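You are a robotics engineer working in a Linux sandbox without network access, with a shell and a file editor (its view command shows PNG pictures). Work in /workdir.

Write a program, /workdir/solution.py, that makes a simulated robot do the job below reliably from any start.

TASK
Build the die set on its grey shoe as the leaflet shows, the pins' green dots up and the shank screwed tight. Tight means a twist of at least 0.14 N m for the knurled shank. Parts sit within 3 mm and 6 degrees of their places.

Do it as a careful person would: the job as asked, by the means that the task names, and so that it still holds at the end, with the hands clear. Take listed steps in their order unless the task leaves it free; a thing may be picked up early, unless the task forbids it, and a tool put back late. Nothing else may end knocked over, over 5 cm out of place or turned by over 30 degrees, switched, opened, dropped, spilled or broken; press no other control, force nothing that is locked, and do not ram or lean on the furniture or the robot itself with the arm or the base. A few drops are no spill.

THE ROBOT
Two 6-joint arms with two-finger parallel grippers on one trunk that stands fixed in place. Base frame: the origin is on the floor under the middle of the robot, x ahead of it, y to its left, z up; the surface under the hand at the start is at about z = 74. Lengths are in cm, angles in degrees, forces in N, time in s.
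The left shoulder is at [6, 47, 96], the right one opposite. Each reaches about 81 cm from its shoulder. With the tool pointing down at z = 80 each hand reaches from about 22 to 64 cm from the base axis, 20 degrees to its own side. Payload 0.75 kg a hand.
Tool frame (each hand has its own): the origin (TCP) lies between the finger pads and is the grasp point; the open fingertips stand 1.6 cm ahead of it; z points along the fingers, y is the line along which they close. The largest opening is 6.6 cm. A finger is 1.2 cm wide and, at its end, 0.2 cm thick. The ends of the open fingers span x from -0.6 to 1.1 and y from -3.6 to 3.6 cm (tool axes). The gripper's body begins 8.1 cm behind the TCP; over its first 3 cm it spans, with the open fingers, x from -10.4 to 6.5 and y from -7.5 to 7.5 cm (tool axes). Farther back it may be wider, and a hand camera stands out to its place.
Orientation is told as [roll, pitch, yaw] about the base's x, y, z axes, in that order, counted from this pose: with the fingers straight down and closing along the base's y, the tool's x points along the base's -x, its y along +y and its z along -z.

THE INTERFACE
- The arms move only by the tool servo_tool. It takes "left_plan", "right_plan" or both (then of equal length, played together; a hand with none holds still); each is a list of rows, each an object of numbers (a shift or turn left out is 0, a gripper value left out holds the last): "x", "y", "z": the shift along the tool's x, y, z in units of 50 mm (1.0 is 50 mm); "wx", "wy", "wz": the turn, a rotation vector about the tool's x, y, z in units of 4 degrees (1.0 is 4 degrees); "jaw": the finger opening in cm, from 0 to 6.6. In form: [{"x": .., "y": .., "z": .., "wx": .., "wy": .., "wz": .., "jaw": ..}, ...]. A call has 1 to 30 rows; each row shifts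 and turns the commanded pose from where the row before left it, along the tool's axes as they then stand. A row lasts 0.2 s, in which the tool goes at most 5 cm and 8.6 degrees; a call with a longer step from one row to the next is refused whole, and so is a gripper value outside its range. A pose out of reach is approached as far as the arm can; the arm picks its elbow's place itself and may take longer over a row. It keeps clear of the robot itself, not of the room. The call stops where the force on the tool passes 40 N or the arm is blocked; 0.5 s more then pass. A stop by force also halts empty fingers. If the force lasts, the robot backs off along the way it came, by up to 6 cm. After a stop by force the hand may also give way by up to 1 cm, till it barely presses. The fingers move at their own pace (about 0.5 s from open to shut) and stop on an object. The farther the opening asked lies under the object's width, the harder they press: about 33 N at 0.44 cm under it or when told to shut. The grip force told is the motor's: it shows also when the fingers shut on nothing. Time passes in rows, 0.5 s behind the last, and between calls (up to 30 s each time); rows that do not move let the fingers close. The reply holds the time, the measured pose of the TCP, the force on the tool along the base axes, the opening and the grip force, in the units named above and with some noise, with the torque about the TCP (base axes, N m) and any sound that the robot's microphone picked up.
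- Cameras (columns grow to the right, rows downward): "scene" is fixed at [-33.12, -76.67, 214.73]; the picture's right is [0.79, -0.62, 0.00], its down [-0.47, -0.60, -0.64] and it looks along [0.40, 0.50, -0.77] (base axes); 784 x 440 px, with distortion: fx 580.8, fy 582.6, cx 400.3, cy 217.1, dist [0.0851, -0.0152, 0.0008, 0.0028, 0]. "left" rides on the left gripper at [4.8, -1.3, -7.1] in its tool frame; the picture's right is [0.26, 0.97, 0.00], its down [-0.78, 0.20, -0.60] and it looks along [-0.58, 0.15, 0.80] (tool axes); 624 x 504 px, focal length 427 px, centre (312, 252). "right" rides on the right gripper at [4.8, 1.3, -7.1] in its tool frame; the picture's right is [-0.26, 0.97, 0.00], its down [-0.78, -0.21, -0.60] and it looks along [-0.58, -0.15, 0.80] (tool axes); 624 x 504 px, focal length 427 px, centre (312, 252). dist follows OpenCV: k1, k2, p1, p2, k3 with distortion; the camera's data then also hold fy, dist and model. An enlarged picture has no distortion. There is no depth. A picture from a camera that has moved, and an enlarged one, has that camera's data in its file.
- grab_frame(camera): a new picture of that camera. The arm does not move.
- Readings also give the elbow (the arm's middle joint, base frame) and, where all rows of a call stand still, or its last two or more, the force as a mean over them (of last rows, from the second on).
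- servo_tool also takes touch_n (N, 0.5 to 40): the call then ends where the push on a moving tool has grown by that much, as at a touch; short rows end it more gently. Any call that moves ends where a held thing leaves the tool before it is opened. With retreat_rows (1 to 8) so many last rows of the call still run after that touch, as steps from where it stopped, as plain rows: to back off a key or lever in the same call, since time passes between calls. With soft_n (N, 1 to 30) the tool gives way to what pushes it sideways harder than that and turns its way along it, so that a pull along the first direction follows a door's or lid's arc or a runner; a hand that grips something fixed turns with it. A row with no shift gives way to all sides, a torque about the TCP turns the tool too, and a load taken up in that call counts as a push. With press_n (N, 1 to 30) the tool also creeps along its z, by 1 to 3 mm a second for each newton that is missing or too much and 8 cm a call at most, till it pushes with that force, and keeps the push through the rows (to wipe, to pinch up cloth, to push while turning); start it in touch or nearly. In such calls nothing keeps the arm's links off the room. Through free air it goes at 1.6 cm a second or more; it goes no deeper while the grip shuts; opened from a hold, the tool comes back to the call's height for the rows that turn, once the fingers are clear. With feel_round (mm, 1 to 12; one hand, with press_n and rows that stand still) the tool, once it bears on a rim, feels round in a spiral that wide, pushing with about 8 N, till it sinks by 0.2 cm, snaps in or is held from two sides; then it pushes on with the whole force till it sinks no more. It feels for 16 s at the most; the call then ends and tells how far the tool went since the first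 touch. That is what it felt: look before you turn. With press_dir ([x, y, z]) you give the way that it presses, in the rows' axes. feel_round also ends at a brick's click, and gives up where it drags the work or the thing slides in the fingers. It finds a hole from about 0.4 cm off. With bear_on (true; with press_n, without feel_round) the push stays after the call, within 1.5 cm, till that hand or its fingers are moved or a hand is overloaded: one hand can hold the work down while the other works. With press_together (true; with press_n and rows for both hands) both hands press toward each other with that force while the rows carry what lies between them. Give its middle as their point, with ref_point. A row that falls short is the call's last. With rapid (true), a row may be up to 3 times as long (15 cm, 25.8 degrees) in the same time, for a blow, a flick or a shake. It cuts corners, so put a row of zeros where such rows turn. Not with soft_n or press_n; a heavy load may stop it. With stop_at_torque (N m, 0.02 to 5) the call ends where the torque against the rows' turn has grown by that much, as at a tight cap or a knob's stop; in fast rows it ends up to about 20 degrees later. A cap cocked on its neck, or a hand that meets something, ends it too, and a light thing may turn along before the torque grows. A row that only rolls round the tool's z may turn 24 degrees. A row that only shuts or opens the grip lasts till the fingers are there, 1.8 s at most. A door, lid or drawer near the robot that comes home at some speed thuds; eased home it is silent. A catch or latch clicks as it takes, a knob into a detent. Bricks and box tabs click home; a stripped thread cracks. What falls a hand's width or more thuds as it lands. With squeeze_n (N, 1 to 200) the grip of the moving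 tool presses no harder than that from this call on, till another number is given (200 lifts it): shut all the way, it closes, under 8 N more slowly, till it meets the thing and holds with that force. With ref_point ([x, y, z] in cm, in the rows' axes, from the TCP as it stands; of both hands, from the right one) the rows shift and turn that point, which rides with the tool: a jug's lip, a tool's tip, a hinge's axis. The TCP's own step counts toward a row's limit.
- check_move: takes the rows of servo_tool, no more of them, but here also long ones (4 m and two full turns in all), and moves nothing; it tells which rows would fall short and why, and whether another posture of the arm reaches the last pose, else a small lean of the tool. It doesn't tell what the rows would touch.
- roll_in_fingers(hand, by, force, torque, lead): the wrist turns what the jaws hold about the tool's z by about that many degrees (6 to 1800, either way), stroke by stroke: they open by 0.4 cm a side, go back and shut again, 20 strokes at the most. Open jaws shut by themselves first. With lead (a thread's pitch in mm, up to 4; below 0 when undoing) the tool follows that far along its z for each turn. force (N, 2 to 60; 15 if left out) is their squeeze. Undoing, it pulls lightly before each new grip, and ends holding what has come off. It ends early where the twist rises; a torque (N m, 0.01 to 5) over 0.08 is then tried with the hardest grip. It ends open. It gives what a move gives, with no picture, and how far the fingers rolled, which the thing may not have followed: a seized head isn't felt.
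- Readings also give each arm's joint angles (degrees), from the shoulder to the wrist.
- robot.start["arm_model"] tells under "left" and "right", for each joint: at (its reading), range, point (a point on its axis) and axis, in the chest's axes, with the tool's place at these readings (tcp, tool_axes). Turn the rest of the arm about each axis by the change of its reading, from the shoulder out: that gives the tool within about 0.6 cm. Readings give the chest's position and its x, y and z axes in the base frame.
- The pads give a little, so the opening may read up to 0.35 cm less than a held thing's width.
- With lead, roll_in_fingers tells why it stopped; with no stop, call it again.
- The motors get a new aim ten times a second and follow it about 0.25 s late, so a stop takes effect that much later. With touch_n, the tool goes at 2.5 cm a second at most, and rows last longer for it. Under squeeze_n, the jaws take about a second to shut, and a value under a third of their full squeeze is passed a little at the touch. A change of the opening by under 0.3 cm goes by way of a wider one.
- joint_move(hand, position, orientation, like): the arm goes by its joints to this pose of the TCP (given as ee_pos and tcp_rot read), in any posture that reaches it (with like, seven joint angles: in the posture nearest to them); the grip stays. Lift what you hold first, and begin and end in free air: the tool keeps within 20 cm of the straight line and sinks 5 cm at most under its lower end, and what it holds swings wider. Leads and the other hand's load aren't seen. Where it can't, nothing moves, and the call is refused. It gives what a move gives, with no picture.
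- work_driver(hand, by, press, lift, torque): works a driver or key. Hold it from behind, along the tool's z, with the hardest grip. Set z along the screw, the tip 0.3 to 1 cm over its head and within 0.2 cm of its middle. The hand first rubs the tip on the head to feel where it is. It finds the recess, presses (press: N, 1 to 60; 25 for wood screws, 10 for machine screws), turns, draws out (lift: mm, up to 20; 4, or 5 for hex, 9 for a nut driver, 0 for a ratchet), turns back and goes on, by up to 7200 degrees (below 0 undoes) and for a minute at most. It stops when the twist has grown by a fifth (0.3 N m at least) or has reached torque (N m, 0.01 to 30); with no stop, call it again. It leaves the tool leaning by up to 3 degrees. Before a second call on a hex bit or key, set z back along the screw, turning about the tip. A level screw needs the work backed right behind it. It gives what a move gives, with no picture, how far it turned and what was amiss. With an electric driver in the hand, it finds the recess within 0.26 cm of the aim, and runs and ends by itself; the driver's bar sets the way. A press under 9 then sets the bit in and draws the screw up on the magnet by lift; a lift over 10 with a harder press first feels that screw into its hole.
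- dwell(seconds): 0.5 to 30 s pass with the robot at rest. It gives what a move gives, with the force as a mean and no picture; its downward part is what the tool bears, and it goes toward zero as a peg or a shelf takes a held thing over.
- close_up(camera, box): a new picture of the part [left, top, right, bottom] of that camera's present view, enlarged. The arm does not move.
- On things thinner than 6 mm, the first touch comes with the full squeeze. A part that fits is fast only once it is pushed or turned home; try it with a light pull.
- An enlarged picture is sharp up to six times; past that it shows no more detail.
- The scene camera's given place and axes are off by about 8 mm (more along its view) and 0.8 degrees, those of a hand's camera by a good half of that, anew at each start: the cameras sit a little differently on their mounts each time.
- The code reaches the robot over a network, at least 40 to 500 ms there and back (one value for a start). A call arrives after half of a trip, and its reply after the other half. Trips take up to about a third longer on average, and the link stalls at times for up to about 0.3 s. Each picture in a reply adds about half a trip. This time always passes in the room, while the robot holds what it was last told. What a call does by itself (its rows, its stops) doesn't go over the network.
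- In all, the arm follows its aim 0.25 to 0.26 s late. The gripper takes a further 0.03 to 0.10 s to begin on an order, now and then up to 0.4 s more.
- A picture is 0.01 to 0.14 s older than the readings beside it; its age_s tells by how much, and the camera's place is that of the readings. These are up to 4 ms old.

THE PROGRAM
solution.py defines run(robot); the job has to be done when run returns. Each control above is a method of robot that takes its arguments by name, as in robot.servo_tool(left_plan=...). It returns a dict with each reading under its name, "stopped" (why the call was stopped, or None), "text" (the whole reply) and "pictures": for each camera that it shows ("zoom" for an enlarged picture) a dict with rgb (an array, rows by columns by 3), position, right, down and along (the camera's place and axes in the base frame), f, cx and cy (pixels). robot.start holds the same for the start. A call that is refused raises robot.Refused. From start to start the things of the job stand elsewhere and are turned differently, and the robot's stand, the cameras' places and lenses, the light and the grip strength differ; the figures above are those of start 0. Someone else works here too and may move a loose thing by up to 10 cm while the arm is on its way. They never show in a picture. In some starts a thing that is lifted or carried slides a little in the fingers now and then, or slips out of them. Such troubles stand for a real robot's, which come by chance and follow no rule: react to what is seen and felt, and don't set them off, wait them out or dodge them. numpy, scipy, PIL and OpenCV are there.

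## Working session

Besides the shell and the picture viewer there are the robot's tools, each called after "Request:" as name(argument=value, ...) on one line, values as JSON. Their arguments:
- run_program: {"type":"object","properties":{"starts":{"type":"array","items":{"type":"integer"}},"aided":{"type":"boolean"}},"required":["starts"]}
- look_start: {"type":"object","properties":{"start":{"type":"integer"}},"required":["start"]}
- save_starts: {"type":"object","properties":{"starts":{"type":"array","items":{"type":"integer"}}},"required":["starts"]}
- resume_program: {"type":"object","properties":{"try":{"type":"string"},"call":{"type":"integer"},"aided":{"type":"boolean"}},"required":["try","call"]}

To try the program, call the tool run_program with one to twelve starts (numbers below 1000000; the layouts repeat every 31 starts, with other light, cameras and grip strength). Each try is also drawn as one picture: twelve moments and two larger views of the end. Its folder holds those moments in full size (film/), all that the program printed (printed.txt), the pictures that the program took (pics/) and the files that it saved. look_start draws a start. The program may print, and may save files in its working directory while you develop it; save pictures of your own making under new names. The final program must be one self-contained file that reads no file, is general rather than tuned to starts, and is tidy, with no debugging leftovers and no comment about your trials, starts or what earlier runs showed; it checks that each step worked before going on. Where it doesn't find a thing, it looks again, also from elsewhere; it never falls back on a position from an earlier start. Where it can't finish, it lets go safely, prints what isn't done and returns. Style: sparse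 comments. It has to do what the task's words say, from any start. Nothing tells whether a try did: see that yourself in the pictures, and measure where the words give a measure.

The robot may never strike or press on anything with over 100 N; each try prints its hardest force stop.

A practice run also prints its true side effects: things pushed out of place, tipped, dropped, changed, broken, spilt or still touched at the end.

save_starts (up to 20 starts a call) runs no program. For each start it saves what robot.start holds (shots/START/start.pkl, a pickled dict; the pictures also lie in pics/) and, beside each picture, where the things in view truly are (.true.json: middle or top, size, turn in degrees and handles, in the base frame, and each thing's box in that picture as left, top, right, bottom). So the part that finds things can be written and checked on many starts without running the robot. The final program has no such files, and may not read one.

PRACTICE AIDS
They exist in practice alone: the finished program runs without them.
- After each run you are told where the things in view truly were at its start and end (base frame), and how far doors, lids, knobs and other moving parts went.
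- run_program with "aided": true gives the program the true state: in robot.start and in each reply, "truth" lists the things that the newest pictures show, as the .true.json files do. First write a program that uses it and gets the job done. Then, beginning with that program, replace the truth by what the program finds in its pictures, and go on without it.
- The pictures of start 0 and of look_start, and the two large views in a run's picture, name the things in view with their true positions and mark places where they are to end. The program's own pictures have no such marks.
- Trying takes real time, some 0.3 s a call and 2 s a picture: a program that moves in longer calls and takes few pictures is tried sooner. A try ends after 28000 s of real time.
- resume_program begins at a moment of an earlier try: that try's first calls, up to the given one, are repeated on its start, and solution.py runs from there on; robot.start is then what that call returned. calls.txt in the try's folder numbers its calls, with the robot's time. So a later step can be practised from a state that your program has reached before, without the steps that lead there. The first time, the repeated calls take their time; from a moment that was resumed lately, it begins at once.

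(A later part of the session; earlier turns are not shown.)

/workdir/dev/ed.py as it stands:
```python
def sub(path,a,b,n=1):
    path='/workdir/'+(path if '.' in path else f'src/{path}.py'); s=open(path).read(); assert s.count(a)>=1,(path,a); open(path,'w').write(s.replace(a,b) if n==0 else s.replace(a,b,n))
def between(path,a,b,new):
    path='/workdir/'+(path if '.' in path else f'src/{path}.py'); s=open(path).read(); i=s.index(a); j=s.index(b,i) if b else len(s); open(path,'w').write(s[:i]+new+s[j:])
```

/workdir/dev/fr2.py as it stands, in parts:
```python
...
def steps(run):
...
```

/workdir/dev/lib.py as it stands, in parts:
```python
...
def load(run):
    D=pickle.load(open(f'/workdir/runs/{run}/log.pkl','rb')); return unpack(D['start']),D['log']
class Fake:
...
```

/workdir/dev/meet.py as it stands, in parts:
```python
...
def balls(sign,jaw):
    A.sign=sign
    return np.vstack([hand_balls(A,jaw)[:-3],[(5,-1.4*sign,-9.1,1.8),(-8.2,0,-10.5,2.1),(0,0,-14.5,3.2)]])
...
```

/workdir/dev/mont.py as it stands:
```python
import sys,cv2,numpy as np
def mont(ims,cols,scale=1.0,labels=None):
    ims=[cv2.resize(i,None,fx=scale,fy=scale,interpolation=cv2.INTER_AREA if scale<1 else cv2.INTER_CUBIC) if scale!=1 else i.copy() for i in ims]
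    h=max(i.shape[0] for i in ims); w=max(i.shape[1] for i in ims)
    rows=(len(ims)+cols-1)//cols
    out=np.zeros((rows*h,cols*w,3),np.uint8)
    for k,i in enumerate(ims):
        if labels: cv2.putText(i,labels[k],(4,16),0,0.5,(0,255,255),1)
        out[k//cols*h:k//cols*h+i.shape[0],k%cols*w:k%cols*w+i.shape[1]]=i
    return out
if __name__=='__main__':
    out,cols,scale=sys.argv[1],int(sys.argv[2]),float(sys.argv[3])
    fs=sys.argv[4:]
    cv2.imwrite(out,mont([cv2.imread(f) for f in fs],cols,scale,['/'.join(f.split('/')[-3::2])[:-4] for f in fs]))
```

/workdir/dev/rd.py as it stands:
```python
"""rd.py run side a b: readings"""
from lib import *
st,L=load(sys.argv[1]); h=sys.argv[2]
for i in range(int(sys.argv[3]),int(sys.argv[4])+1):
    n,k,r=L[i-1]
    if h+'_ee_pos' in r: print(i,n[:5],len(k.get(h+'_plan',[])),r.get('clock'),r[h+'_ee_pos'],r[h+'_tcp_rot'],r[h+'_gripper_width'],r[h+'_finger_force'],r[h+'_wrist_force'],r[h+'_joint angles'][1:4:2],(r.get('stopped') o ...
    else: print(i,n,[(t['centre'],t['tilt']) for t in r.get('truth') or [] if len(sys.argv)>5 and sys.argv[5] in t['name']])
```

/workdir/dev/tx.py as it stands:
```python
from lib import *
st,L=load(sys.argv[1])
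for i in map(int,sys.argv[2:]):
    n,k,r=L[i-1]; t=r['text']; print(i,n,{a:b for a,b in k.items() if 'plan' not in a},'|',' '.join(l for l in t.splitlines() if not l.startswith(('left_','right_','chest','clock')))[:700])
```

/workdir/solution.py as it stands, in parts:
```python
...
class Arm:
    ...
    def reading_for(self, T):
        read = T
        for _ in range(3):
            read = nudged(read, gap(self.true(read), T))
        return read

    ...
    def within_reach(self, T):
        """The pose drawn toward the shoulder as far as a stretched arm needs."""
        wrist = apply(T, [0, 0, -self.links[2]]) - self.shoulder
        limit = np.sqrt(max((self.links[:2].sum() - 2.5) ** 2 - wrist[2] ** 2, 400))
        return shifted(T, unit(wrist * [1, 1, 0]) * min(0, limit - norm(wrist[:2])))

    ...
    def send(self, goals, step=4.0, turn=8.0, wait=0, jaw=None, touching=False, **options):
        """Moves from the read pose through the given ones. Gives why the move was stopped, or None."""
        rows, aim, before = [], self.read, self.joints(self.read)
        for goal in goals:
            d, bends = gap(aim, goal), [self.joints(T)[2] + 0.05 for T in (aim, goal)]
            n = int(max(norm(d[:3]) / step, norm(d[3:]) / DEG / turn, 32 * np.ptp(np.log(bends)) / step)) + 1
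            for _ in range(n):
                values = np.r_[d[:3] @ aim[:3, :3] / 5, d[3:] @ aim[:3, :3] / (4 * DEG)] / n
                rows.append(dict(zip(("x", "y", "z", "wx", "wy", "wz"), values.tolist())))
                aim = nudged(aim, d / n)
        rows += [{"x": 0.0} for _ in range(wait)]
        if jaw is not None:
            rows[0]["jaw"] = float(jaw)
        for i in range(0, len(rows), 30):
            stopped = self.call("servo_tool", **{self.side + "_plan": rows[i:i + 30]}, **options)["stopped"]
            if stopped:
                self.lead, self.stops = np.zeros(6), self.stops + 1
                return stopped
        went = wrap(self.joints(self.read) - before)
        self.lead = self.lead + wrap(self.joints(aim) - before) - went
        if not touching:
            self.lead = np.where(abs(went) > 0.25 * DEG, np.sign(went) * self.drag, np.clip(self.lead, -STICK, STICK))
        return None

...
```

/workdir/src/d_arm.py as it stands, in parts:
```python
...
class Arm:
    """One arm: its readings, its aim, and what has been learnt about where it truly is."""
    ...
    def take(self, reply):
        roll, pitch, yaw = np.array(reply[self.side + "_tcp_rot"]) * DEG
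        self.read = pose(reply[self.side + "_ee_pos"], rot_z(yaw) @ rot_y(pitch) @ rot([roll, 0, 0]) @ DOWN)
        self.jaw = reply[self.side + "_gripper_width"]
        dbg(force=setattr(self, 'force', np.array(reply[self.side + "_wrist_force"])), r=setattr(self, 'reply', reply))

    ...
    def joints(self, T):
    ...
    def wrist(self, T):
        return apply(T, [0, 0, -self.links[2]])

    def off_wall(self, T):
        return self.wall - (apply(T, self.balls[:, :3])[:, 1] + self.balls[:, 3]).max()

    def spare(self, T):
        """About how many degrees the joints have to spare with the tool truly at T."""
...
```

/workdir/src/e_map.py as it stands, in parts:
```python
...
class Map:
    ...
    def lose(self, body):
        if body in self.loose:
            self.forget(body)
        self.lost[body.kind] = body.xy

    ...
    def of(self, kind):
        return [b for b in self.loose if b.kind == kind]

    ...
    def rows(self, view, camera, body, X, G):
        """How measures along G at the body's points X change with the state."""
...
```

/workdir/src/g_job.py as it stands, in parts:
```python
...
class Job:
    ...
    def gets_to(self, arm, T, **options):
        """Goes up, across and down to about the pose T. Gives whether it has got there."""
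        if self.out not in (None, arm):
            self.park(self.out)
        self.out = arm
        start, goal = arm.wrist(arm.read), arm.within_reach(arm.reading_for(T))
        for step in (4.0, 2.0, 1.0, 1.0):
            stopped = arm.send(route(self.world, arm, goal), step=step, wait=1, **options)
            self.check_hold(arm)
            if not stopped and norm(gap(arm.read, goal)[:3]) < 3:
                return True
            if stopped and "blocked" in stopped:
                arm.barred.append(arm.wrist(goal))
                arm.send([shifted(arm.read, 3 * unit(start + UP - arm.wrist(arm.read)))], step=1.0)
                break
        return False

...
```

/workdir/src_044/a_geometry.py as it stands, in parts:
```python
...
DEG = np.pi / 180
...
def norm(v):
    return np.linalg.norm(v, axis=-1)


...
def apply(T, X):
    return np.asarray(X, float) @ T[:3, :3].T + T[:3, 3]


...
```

```bash
cd /workdir && cat dev/x_201.py dev/build.py; cat dev/harness.py | cut -c1-200; ls runs/046_start620/ck | sort -n | tr '\n' ' '; dev/d runs/046_start620 | grep -E "STEP|built|sits|TROUBLE" | head -12 | cut -c1-120
```

```text
_i0=Job.__init__
def _i(job,robot):
    _i0(job,robot)
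    for arm in job.arms: arm.take(robot.start)
    job.out,job.finds=job.arms[0],[]; job.world.lose(job.world.of('button')[0]); job.world.lost['button']=np.array([38.,13.])
Job.__init__=_i
Job.patience=90
"""build.py [experiment]: src -> solution.py; with a name, adds the dev harness and dev/<name>.py; without, drops dbg lines"""
import glob,sys,re
src='\n\n\n'.join(open(f).read().strip('\n') for f in sorted(glob.glob('/workdir/src/*.py')))+'\n'
if len(sys.argv)>1:
    src+='\n\n'+open('/workdir/dev/harness.py').read()
    for n in sys.argv[1:]:
        if n!='dev': src+='\n\n'+open(f'/workdir/dev/{n}.py').read()
else:
    src=re.sub(r'(?m)^ *dbg\(.*\n','',src); assert 'dbg' not in src and 'tru(' not in src
open('/workdir/solution.py','w').write(src); compile(src,'s','exec'); print(len(src.splitlines()),'lines')
import pickle, time, os, traceback
np.set_printoptions(precision=2, suppress=True, linewidth=200)
KIND={'passed pin':'pin','die spring':'spring','guide bush':'bush','die button':'button','stop post':'post','top plate':'plate','round punch':'punch','knurled shank':'shank','punch holder':'holder','d
LOG=[]; _dbg=open('dbg.txt','w')
NOTE={}
def dbg(*a,**k):
    NOTE.update(k)
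    if a: print(f'[{len(LOG)}]',*a,file=_dbg,flush=True)
def _pack(r):
    r=dict(r)
    if r.get('pictures'): r['pictures']={k:{**p,'rgb':cv2.imencode('.png',p['rgb'])[1]} for k,p in r['pictures'].items()}
    return r
class Rec:
    def __init__(s,robot): s._r=robot; s.start=robot.start; s.Refused=robot.Refused; s.truth=robot.start.get('truth')
    def __getattr__(s,name):
        def f(**k):
            if len([1 for l in LOG if l[0]=='grab_frame'])>380: raise RuntimeError('too many pictures')
            r=getattr(s._r,name)(**k); LOG.append((name,k,_pack(r)))
            if r.get('pictures'): s.truth=r.get('truth')
            if r.get('stopped'): dbg('STOPPED',r['stopped'])
            return r
        return f
def draw(view,bodies,k=1.5):
    im=cv2.resize(np.clip(view.rgb,0,255).astype(np.uint8)[...,::-1],None,fx=k,fy=k,interpolation=cv2.INTER_CUBIC)
    im=(255*(im/255.)**.75).astype(np.uint8)
    for b in bodies:
        if view.depth(b.middle)<2: continue
        X,_=view.outline(b,bodies)
        for u in view.project(apply(b.T,X)): cv2.circle(im,tuple(int(x) for x in np.rint(((u+.5)*k-.5)*8)),7,(0,0,255),-1,cv2.LINE_AA,3)
    cv2.putText(im,str(len(LOG)),(5,28),0,1,(0,255,255),2)
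    return im
_update=Map.update
def _u(s,view,*a,**k):
    t=time.time(); f=_update(s,view,*a,**k); os.makedirs('o',exist_ok=True)
    cv2.imwrite(f'o/{len(LOG):04d}.jpg',draw(view,s.bodies),[1,85])
    dbg('PIC',view.arm.side,f'{time.time()-t:.1f}s',' '.join(f"{b.kind}:{b.score:.2f}/{b.fit:.2f}" for b in f),'| absent',[(b.kind,round(b.score,2)) for b in NOTE['absent']])
    VIEWS[len(LOG)]=(view.arm.side,view.T,view.mount,view.jaw,view.tint,[(b.kind,b.T) for b in s.bodies],s.leaflet.T)
    return f
Map.update=_u; VIEWS={}
try: main=run
except NameError: pass
def run(robot):
    try: main(Rec(robot))
    except Exception: dbg('CRASH',traceback.format_exc()); print('CRASH',traceback.format_exc()[-300:])
    finally: pickle.dump(dict(start=_pack(robot.start),log=LOG,views=VIEWS),open('log.pkl','wb'))
def tru(job,body):
    c=[t for t in job.robot.truth or [] if KIND.get(t['name'])==body.kind]
    if not c: return 'not in truth'
    t=min(c,key=lambda t:norm(np.array(t['centre'])-body.middle)); return t['centre'],t['foot_top_z'],t['tilt'],t['yaw']
class _P(pickle.Pickler):
    def persistent_id(s,o):
        if isinstance(o,Rec): return ('robot',0)
        if isinstance(o,View): return ('none',0)
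        if isinstance(o,Shape): return ('shape',[k for k in SHAPES if SHAPES[k] is o][0])
        if isinstance(o,type) and globals().get(o.__name__) is o: return ('class',o.__name__)
def _ck(f):
    def g(job,*a,**k):
        os.makedirs('ck',exist_ok=True)
        with open(f'ck/{len(LOG)}.pkl','wb') as h: _P(h).dump(job.__dict__)
        return f(job,*a,**k)
    return g
Job.empty_hands=_ck(Job.empty_hands); Job.tighten=_ck(Job.tighten)
36.pkl 61.pkl 69.pkl 99.pkl 127.pkl 154.pkl 166.pkl 204.pkl 234.pkl 269.pkl 297.pkl 328.pkl 356.pkl 370.pkl 414.pkl 437.pkl 472.pkl 495.pkl 526.pkl 639.pkl [61] TROUBLE the button has slipped out of the hand
[69] sits True [-0.04 -0.1 0.] 1.4 1.12 ([46.8, 10.5, 76.6], [75.6, 77.6], 0, -62.0)
[127] sits True [-0.07 -0.06 0.14] 0.8 1.14 ([42.0, 10.5, 77.1], [75.4, 78.7], 0, -61.0)
[154] sits True [-0.06 -0.06 0.02] 1.8 1.28 ([46.8, 4.9, 78.1], [74.5, 81.7], 0, 139.0)
[166] TROUBLE the pin has slid in the fingers
[204] sits True [0.03 -0.02 -0.02] 2.2 1.6 ([46.8, 16.1, 78.1], [74.5, 81.7], 0, -59.0)
[234] sits True [-0.01 -0.03 -0.06] 0.3 0.95 ([46.8, 4.9, 77.6], [76.5, 78.7], 0, -148.0)
[269] sits True [-0. 0.04 -0.03] 0.5 1.03 ([46.9, 16.1, 77.6], [76.5, 78.7], 0, -117.0)
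[297] sits True [-0.02 -0.02 0.03] 1.4 1.15 ([46.8, 4.9, 79.7], [78.7, 80.7], 0, 96.0)
[328] sits True [-0.04 -0.07 0.1] 0.7 1.12 ([46.8, 16.1, 79.7], [78.7, 80.7], 0, 100.0)
[370] TROUBLE the plate has slipped out of the hand
[414] sits True [0.14 0.01 -0.23] 0.1 1.08 ([46.8, 10.5, 80.4], [79.3, 81.6], 0, -90.0)
```

```bash
cd /workdir && echo "046_start620 154" > dev/resume.txt && cat > dev/x_620.py <<'E'
_i0=Job.__init__
def _i(job,robot):
    _i0(job,robot); r=robot.dwell(seconds=.5)
    for arm in job.arms: arm.take(r)
    job.out=job.arms[0]; job.world.lose(job.world.of('pin')[0]); job.steps=job.steps[:1]
    job.arms[0].wall=64.25 if r['clock']>289 else np.inf; print('wall',job.arms[0].wall); job.twist=0
Job.__init__=_i; Job.tighten=lambda job:None
E
python3 dev/build.py x_resume x_620
```

```text
2120 lines
```

Request:
resume_program(try="045_start620", call=180, aided=true)

```text
start 620: the program ran to its end; ended at 416 s after 83 calls; force stops 0; side effects: none; picture: runs/049_start620/film.png
truly, at the start (base frame, cm): passed pin middle [48.0, 40.1, 77.6], turned -26.0 degrees; die spring middle [39.1, 39.3, 75.1], turned -96.0 degrees; guide bush middle [28.8, 22.7, 75.0], turned 90.0 degrees; passed pin middle [52.4, 32.4, 77.6], turned 169.0 degrees; die spring middle [31.1, 14.5, 75.1], turned -161.0 degrees; guide bush middle [50.2, 26.3, 75.0], turned 126.0 degrees; die button middle [30.0, -8.9, 78.1], turned -88.0 degrees; stop post middle [30.4, -20.9, 78.6], turned -88.0 degrees; top plate middle [47.1, -17.5, 75.1], turned -136.0 degrees; round punch middle [51.2, -6.5, 76.4], turned -133.0 degrees; knurled shank middle [34.1, -30.7, 76.4], turned 62.0 degrees; die shoe middle [45.1, 10.5, 75.2], turned -90.0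 degrees; punch holder middle [30.2, -14.9, 76.0], turned -88.0 degrees
truly, at the end (base frame, cm): passed pin middle [46.8, 16.1, 78.1], turned -118.0 degrees; die spring middle [39.1, 39.3, 75.1], turned -96.0 degrees; guide bush middle [28.8, 22.7, 75.0], turned 90.0 degrees; passed pin middle [46.8, 4.9, 78.1], turned 139.0 degrees; die spring middle [31.1, 14.5, 75.1], turned -161.0 degrees; guide bush middle [50.2, 26.3, 75.0], turned 126.0 degrees; die button middle [46.8, 10.5, 76.6], turned -57.0 degrees; stop post middle [42.0, 10.5, 77.1], turned -61.0 degrees; top plate middle [47.1, -17.5, 75.1], turned -136.0 degrees; round punch middle [51.2, -6.5, 76.4], turned -133.0 degrees; knurled shank middle [34.1, -30.7, 76.4], turned 62.0 degrees; spool carton middle [35.6, -50.5, 75.6], turned -87.0 degrees; card box left inner wall middle [41.6, -62.6, 74.1], turned to 0.0 degrees (shut 90.0, open 0.0); card box left front ear middle [31.9, -70.0, 74.1], turned to 0.0 degrees (shut 90.0, open 0.0); card box left wall top middle [41.6, -66.0, 74.1], turned to 0.0 degrees (shut 90.0, open 0.0); card box left outer wall middle [41.6, -69.5, 74.1], turned to 0.0 degrees (shut 90.0, open 0.0)
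truly, parts that move: card box left inner wall turns from 90 (shut) to 0 (open) degrees: 0 at the start, 0 to 0 on the way, 0 at the end; card box left front ear turns from 90 (shut) to 0 (open) degrees: 0 at the start, 0 to 0 on the way, 0 at the end; card box left wall top turns from 90 (shut) to 0 (open) degrees: 0 at the start, 0 to 0 on the way, 0 at the end; card box left outer wall turns from 90 (shut) to 0 (open) degrees: 0 at the start, 0 to 0 on the way, 0 at the end
wall 64.25
The die set is built, and its shank is tightened with 0.00 N m.
```

Request:
resume_program(try="045_start620", call=178, aided=true)

```text
start 620: the program ran to its end; ended at 404 s after 77 calls; force stops 0; side effects: none; picture: runs/050_start620/film.png
truly, at the start (base frame, cm): passed pin middle [48.0, 40.1, 77.6], turned -26.0 degrees; die spring middle [39.1, 39.3, 75.1], turned -96.0 degrees; guide bush middle [28.8, 22.7, 75.0], turned 90.0 degrees; passed pin middle [52.4, 32.4, 77.6], turned 169.0 degrees; die spring middle [31.1, 14.5, 75.1], turned -161.0 degrees; guide bush middle [50.2, 26.3, 75.0], turned 126.0 degrees; die button middle [30.0, -8.9, 78.1], turned -88.0 degrees; stop post middle [30.4, -20.9, 78.6], turned -88.0 degrees; top plate middle [47.1, -17.5, 75.1], turned -136.0 degrees; round punch middle [51.2, -6.5, 76.4], turned -133.0 degrees; knurled shank middle [34.1, -30.7, 76.4], turned 62.0 degrees; die shoe middle [45.1, 10.5, 75.2], turned -90.0 degrees; punch holder middle [30.2, -14.9, 76.0], turned -88.0 degrees
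truly, at the end (base frame, cm): passed pin middle [46.8, 16.1, 78.1], turned -124.0 degrees; die spring middle [39.1, 39.3, 75.1], turned -96.0 degrees; guide bush middle [28.8, 22.7, 75.0], turned 90.0 degrees; passed pin middle [46.8, 4.9, 78.1], turned 139.0 degrees; die spring middle [31.1, 14.5, 75.1], turned -161.0 degrees; guide bush middle [50.2, 26.3, 75.0], turned 126.0 degrees; die button middle [46.8, 10.5, 76.6], turned -57.0 degrees; stop post middle [42.0, 10.5, 77.1], turned -61.0 degrees; top plate middle [47.1, -17.5, 75.1], turned -136.0 degrees; round punch middle [51.2, -6.5, 76.4], turned -133.0 degrees; knurled shank middle [34.1, -30.7, 76.4], turned 62.0 degrees; spool carton middle [35.6, -50.5, 75.6], turned -87.0 degrees; card box left inner wall middle [41.6, -62.6, 74.1], turned to 0.0 degrees (shut 90.0, open 0.0); card box left front ear middle [31.9, -70.0, 74.1], turned to 0.0 degrees (shut 90.0, open 0.0); card box left wall top middle [41.6, -66.0, 74.1], turned to 0.0 degrees (shut 90.0, open 0.0); card box left outer wall middle [41.6, -69.5, 74.1], turned to 0.0 degrees (shut 90.0, open 0.0)
truly, parts that move: card box left inner wall turns from 90 (shut) to 0 (open) degrees: 0 at the start, 0 to 0 on the way, 0 at the end; card box left front ear turns from 90 (shut) to 0 (open) degrees: 0 at the start, 0 to 0 on the way, 0 at the end; card box left wall top turns from 90 (shut) to 0 (open) degrees: 0 at the start, 0 to 0 on the way, 0 at the end; card box left outer wall turns from 90 (shut) to 0 (open) degrees: 0 at the start, 0 to 0 on the way, 0 at the end
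wall inf
Setback: the arm does not get there.
The die set is built, and its shank is tightened with 0.00 N m.
```

```bash
cd /workdir && cat > dev/t_stops.py <<'E'
from lib import *
a={h:Arm(Fake(pickle.load(open('/workdir/shots/0/start.pkl','rb'))),h) for h in ('left','right')}
for name in ('049_start620','050_start620'):
    L=pickle.load(open(f'runs/{name}/log.pkl','rb'))['log']; ys=[]
    for n,k,r in L:
        if 'left_ee_pos' in r: a['left'].take(r); ys.append(a['left'].wrist(a['left'].read)[1])
    print(name,'max wrist y',round(max(ys),1),[(i+1,l) for i,(n,k,r) in enumerate(L) for l in (r.get('text') or '').splitlines() if 'leant' in l or 'stopped' in l])
for name in ['026_start138','030_start178','038_start324','039_start332','043_start341','046_start634','027_start143','035_start201','038_start323']:
    L=pickle.load(open(f'runs/{name}/log.pkl','rb'))['log']
    for i,(n,k,r) in enumerate(L):
        if 'force on the tool' in (r.get('stopped') or ''):
            h='left' if 'left_plan' in k else 'right'; a[h].take(r); rows=k[h+'_plan']; j=int(r['stopped'].split()[3])
            print(name,i+1,h,'row',j,'/',len(rows),'steps',[round(5*float(norm(np.array([w.get(c,0) for c in 'xyz']))),1) for w in rows[max(0,j-3):j]],'bend',round(a[h].joints(a[h].read)[2]/DEG),r[h+'_ee_pos'],r[h+'_gripper_width'])
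E
python3 dev/t_stops.py
```

```text
049_start620 max wrist y 51.7 []
050_start620 max wrist y 61.7 [(162, 'the left forearm leant on something, up to 43 N'), (162, 'stopped in row 17 (left hand): the arm was blocked (forearm on something outside); the commanded pose is now the measured one'), (163, 'the left forearm leant on something, up to 8 N')]
026_start138 138 left row 4 / 13 steps [2.8, 0.9, 0.9] bend 33 [60.22, 9.95, 83.16] 2.15
030_start178 170 left row 3 / 14 steps [3.1, 0.9, 0.9] bend 34 [57.74, 3.91, 81.03] 2.14
038_start324 123 left row 3 / 8 steps [3.9, 1.5, 1.5] bend 33 [59.75, 9.9, 81.12] 2.14
039_start332 133 left row 3 / 9 steps [3.7, 0.7, 0.7] bend 35 [49.42, 0.38, 82.94] 2.11
043_start341 670 left row 9 / 9 steps [1.5, 1.5, 0.0] bend 133 [21.52, 51.96, 86.92] 6.57
043_start341 671 left row 5 / 5 steps [0.9, 1.6, 0.0] bend 133 [21.68, 51.89, 86.43] 6.57
043_start341 672 left row 6 / 6 steps [0.8, 0.8, 0.0] bend 133 [21.42, 51.9, 86.34] 6.57
043_start341 673 left row 6 / 6 steps [0.8, 0.8, 0.0] bend 133 [21.25, 51.85, 86.22] 6.57
043_start341 792 left row 8 / 9 steps [1.5, 1.5, 1.5] bend 132 [21.47, 52.14, 87.43] 6.57
043_start341 793 left row 3 / 3 steps [1.4, 1.4, 0.0] bend 133 [21.56, 52.05, 86.29] 6.57
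043_start341 794 left row 3 / 3 steps [1.0, 1.0, 0.0] bend 133 [21.71, 51.97, 85.97] 6.57
043_start341 795 left row 3 / 3 steps [1.0, 1.0, 0.0] bend 133 [21.65, 51.97, 85.6] 6.57
046_start634 125 left row 3 / 8 steps [3.9, 1.6, 1.6] bend 34 [59.79, 9.75, 81.52] 2.15
027_start143 411 right row 5 / 5 steps [0.8, 0.9, 0.9] bend 15 [47.42, 10.91, 86.39] 4.99
027_start143 412 right row 5 / 5 steps [0.9, 0.9, 0.9] bend 14 [47.52, 10.9, 86.84] 4.99
027_start143 413 right row 5 / 6 steps [0.9, 0.9, 0.9] bend 14 [47.36, 10.77, 86.91] 4.99
027_start143 414 right row 6 / 9 steps [0.7, 0.7, 0.7] bend 12 [47.5, 10.69, 88.27] 4.99
027_start143 417 right row 6 / 6 steps [0.1, 0.1, 0.1] bend 13 [47.32, 11.03, 87.41] 4.99
027_start143 418 right row 6 / 8 steps [0.6, 0.6, 0.6] bend 10 [47.58, 11.25, 90.0] 4.99
027_start143 419 right row 26 / 30 steps [0.2, 0.2, 0.2] bend 12 [47.42, 10.99, 88.68] 4.99
027_start143 420 right row 22 / 30 steps [0.2, 0.2, 0.2] bend 11 [47.62, 10.84, 89.51] 4.99
027_start143 421 right row 6 / 7 steps [0.8, 0.8, 0.8] bend 9 [47.47, 10.94, 90.43] 4.99
027_start143 422 right row 3 / 22 steps [0.3, 0.3, 0.3] bend 17 [46.75, 9.98, 84.12] 4.99
035_start201 411 right row 3 / 23 steps [4.0, 4.0, 1.6] bend 34 [27.18, 15.95, 79.75] 4.94
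038_start323 375 right row 3 / 25 steps [3.9, 3.9, 1.6] bend 35 [59.61, -16.93, 81.21] 4.95
```

```bash
cd /workdir && python3 dev/rd.py 043_start341 left 669 674; python3 dev/tx.py 043_start341 670 671; cat > /tmp/t.py <<'E'
import sys; sys.path.insert(0,'/workdir/dev')
from lib import *
st,L=load('043_start341'); a=Arm(Fake(st),'left')
for i in (670,792):
    a.take(L[i-1][2]); a.wall=64; X=apply(a.read,a.balls[:,:3])
    print(a.off_wall(a.read),a.spare(a.read),a.joints(a.read)/DEG,X[-3:],(norm(X[:,:2]-a.shoulder[:2])-a.balls[:,3]).min()); a.wall=np.inf; print(a.spare(a.read))
E
python3 /tmp/t.py
```

```text
669 grab_frame []
670 servo 9 1631.2 [21.52, 51.96, 86.92] [-1.2, 20.9, 50.7] 6.57 0.1 [-0.3, 0.4, -3.0] [-9.4, 143.8] stopped in row 9 (left hand): the force on the tool passed i
671 servo 5 1632.9 [21.68, 51.89, 86.43] [-2.1, 20.7, 50.6] 6.57 0.0 [1.2, -0.1, -4.2] [-8.6, 144.3] stopped in row 5 (left hand): the force on the tool passed i
672 servo 6 1634.7 [21.42, 51.9, 86.34] [-2.3, 21.3, 49.7] 6.57 0.1 [0.5, 0.0, -3.4] [-8.3, 144.4] stopped in row 6 (left hand): the force on the tool passed i
673 servo 6 1636.5 [21.25, 51.85, 86.22] [-1.9, 21.9, 50.2] 6.57 0.2 [1.0, 0.7, -1.0] [-7.9, 144.5] stopped in row 6 (left hand): the force on the tool passed i
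674 servo 12 1639.6 [19.67, 53.21, 85.47] [0.2, 13.3, -8.6] 6.57 0.1 [0.8, 0.2, 4.3] [-14.5, 150.6] 
670 servo_tool {} | left joints allow a turn about the tool's z of: [190.0, -150.0] stops so far: 1, the hardest at 40 N stopped in row 9 (left hand): the force on the tool passed its limit at 40 N (the readings are from after the stop); the commanded pose is now the measured one
671 servo_tool {} | left joints allow a turn about the tool's z of: [190.0, -160.0] stops so far: 2, the hardest at 42 N stopped in row 5 (left hand): the force on the tool passed its limit at 42 N (the readings are from after the stop); the commanded pose is now the measured one
-1.7867925976319299 -7.1471703905277195 [ 28.57    1.963 132.514  -9.776  64.895 -16.683] [[ 21.092  49.492  96.346]
 [ 28.843  61.287  94.7  ]
 [ 25.714  57.745 105.6  ]] 12.809951098771485
9.639977736711314
-1.7633067653902117 -7.053227061560847 [ 28.103   0.903 132.06   -8.692  66.032 -17.503] [[ 21.049  49.522  96.816]
 [ 28.913  61.263  95.336]
 [ 25.785  57.575 106.187]] 12.868369747383895
11.432104230451815
```

```bash
cd /workdir/dev && python3 - <<'E'
from ed import *
sub('d_arm','''            n = int(max(norm(d[:3]) / step, norm(d[3:])''','''            stride = step if rows or bends[0] > 55 * DEG else min(step, 1.5)
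            n = int(max(norm(d[:3]) / stride, norm(d[3:])''')
sub('g_job','''            if stopped and "blocked" in stopped:''','''            if stopped and ("blocked" in stopped or arm.stops > stops + 1):''')
sub('g_job','''        start, goal = arm.wrist(arm.read), arm.within_reach(arm.reading_for(T))
''','''        start, goal, stops = arm.wrist(arm.read), arm.within_reach(arm.reading_for(T)), arm.stops
''')
E
cd ..; python3 dev/build.py && awk 'length>120' solution.py | wc -l; diff final_044.py solution.py; grep -n "def unit" -A3 solution.py; for s in 713 714 727 726 717 719 721 730 734 738; do echo -n "$((s%31)) "; done
```

```text
2022 lines
0
532a533
>         self.wall, self.barred = np.inf, []
601a603,608
>     def wrist(self, T):
>         return apply(T, [0, 0, -self.links[2]])
> 
>     def off_wall(self, T):
>         return self.wall - (apply(T, self.balls[:, :3])[:, 1] + self.balls[:, 3]).max()
> 
609a617
>         room = min(room, self.off_wall(T), *(norm(self.wrist(read) - p) - 6 for p in self.barred))
615c623
<         wrist = apply(T, [0, 0, -self.links[2]]) - self.shoulder
---
>         wrist = self.wrist(T) - self.shoulder
632c640,641
<             n = int(max(norm(d[:3]) / step, norm(d[3:]) / DEG / turn, 32 * np.ptp(np.log(bends)) / step)) + 1
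---
>             stride = step if rows or bends[0] > 55 * DEG else min(step, 1.5)
>             n = int(max(norm(d[:3]) / stride, norm(d[3:]) / DEG / turn, 32 * np.ptp(np.log(bends)) / step)) + 1
780a790,805
> def left_end(views):
>     """How far to the left the bench reaches: where its green ends most sharply, or else as far as it is seen."""
>     y = np.arange(50, 90, 0.25)
>     X = np.stack(np.broadcast_arrays(np.arange(30, 72.0)[:, None], y, TABLE), -1)
>     steps, count = np.zeros(len(y) - 6), np.zeros(len(y) - 6)
>     for view in views:
>         uv = view.project(X)
>         grey = sample((view.chroma() - view.tint)[..., :2].sum(2).astype(np.float32), uv)
>         seen = (uv > 3).all(2) & (uv < view.size - 4).all(2)
>         seen[seen] = view.shows(X[seen], 0.15)
>         seen = seen[:, 6:] & seen[:, :-6]
>         steps, count = steps + (seen * (grey[:, 6:] - grey[:, :-6]).clip(-0.2, 0.2)).sum(0), count + seen.sum(0)
>     steps /= count + 8
>     return y[3 + steps.argmax()] if steps.max() > 0.04 else y[6:][count > 8].max(initial=y[0])
> 
> 
1303a1329
>         self.arms[0].wall = left_end(views[:2])
1385a1412
>         T[1, 3] -= arm.off_wall(arm.true(T)) < 0
1561c1588
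<         goal = arm.within_reach(arm.reading_for(T))
---
>         start, goal, stops = arm.wrist(arm.read), arm.within_reach(arm.reading_for(T)), arm.stops
1566a1594,1597
>             if stopped and ("blocked" in stopped or arm.stops > stops + 1):
>                 arm.barred.append(arm.wrist(goal))
>                 arm.send([shifted(arm.read, 3 * unit(start + UP - arm.wrist(arm.read)))], step=1.0)
>                 break
1872c1903
<             arm.wary = 0.0
---
>             arm.wary, arm.barred = 0.0, []
26:def unit(v):
27-    v = np.asarray(v, float)
28-    return v / np.maximum(norm(v), 1e-12)[..., None]
29-
0 1 14 13 4 6 8 17 21 25 
```

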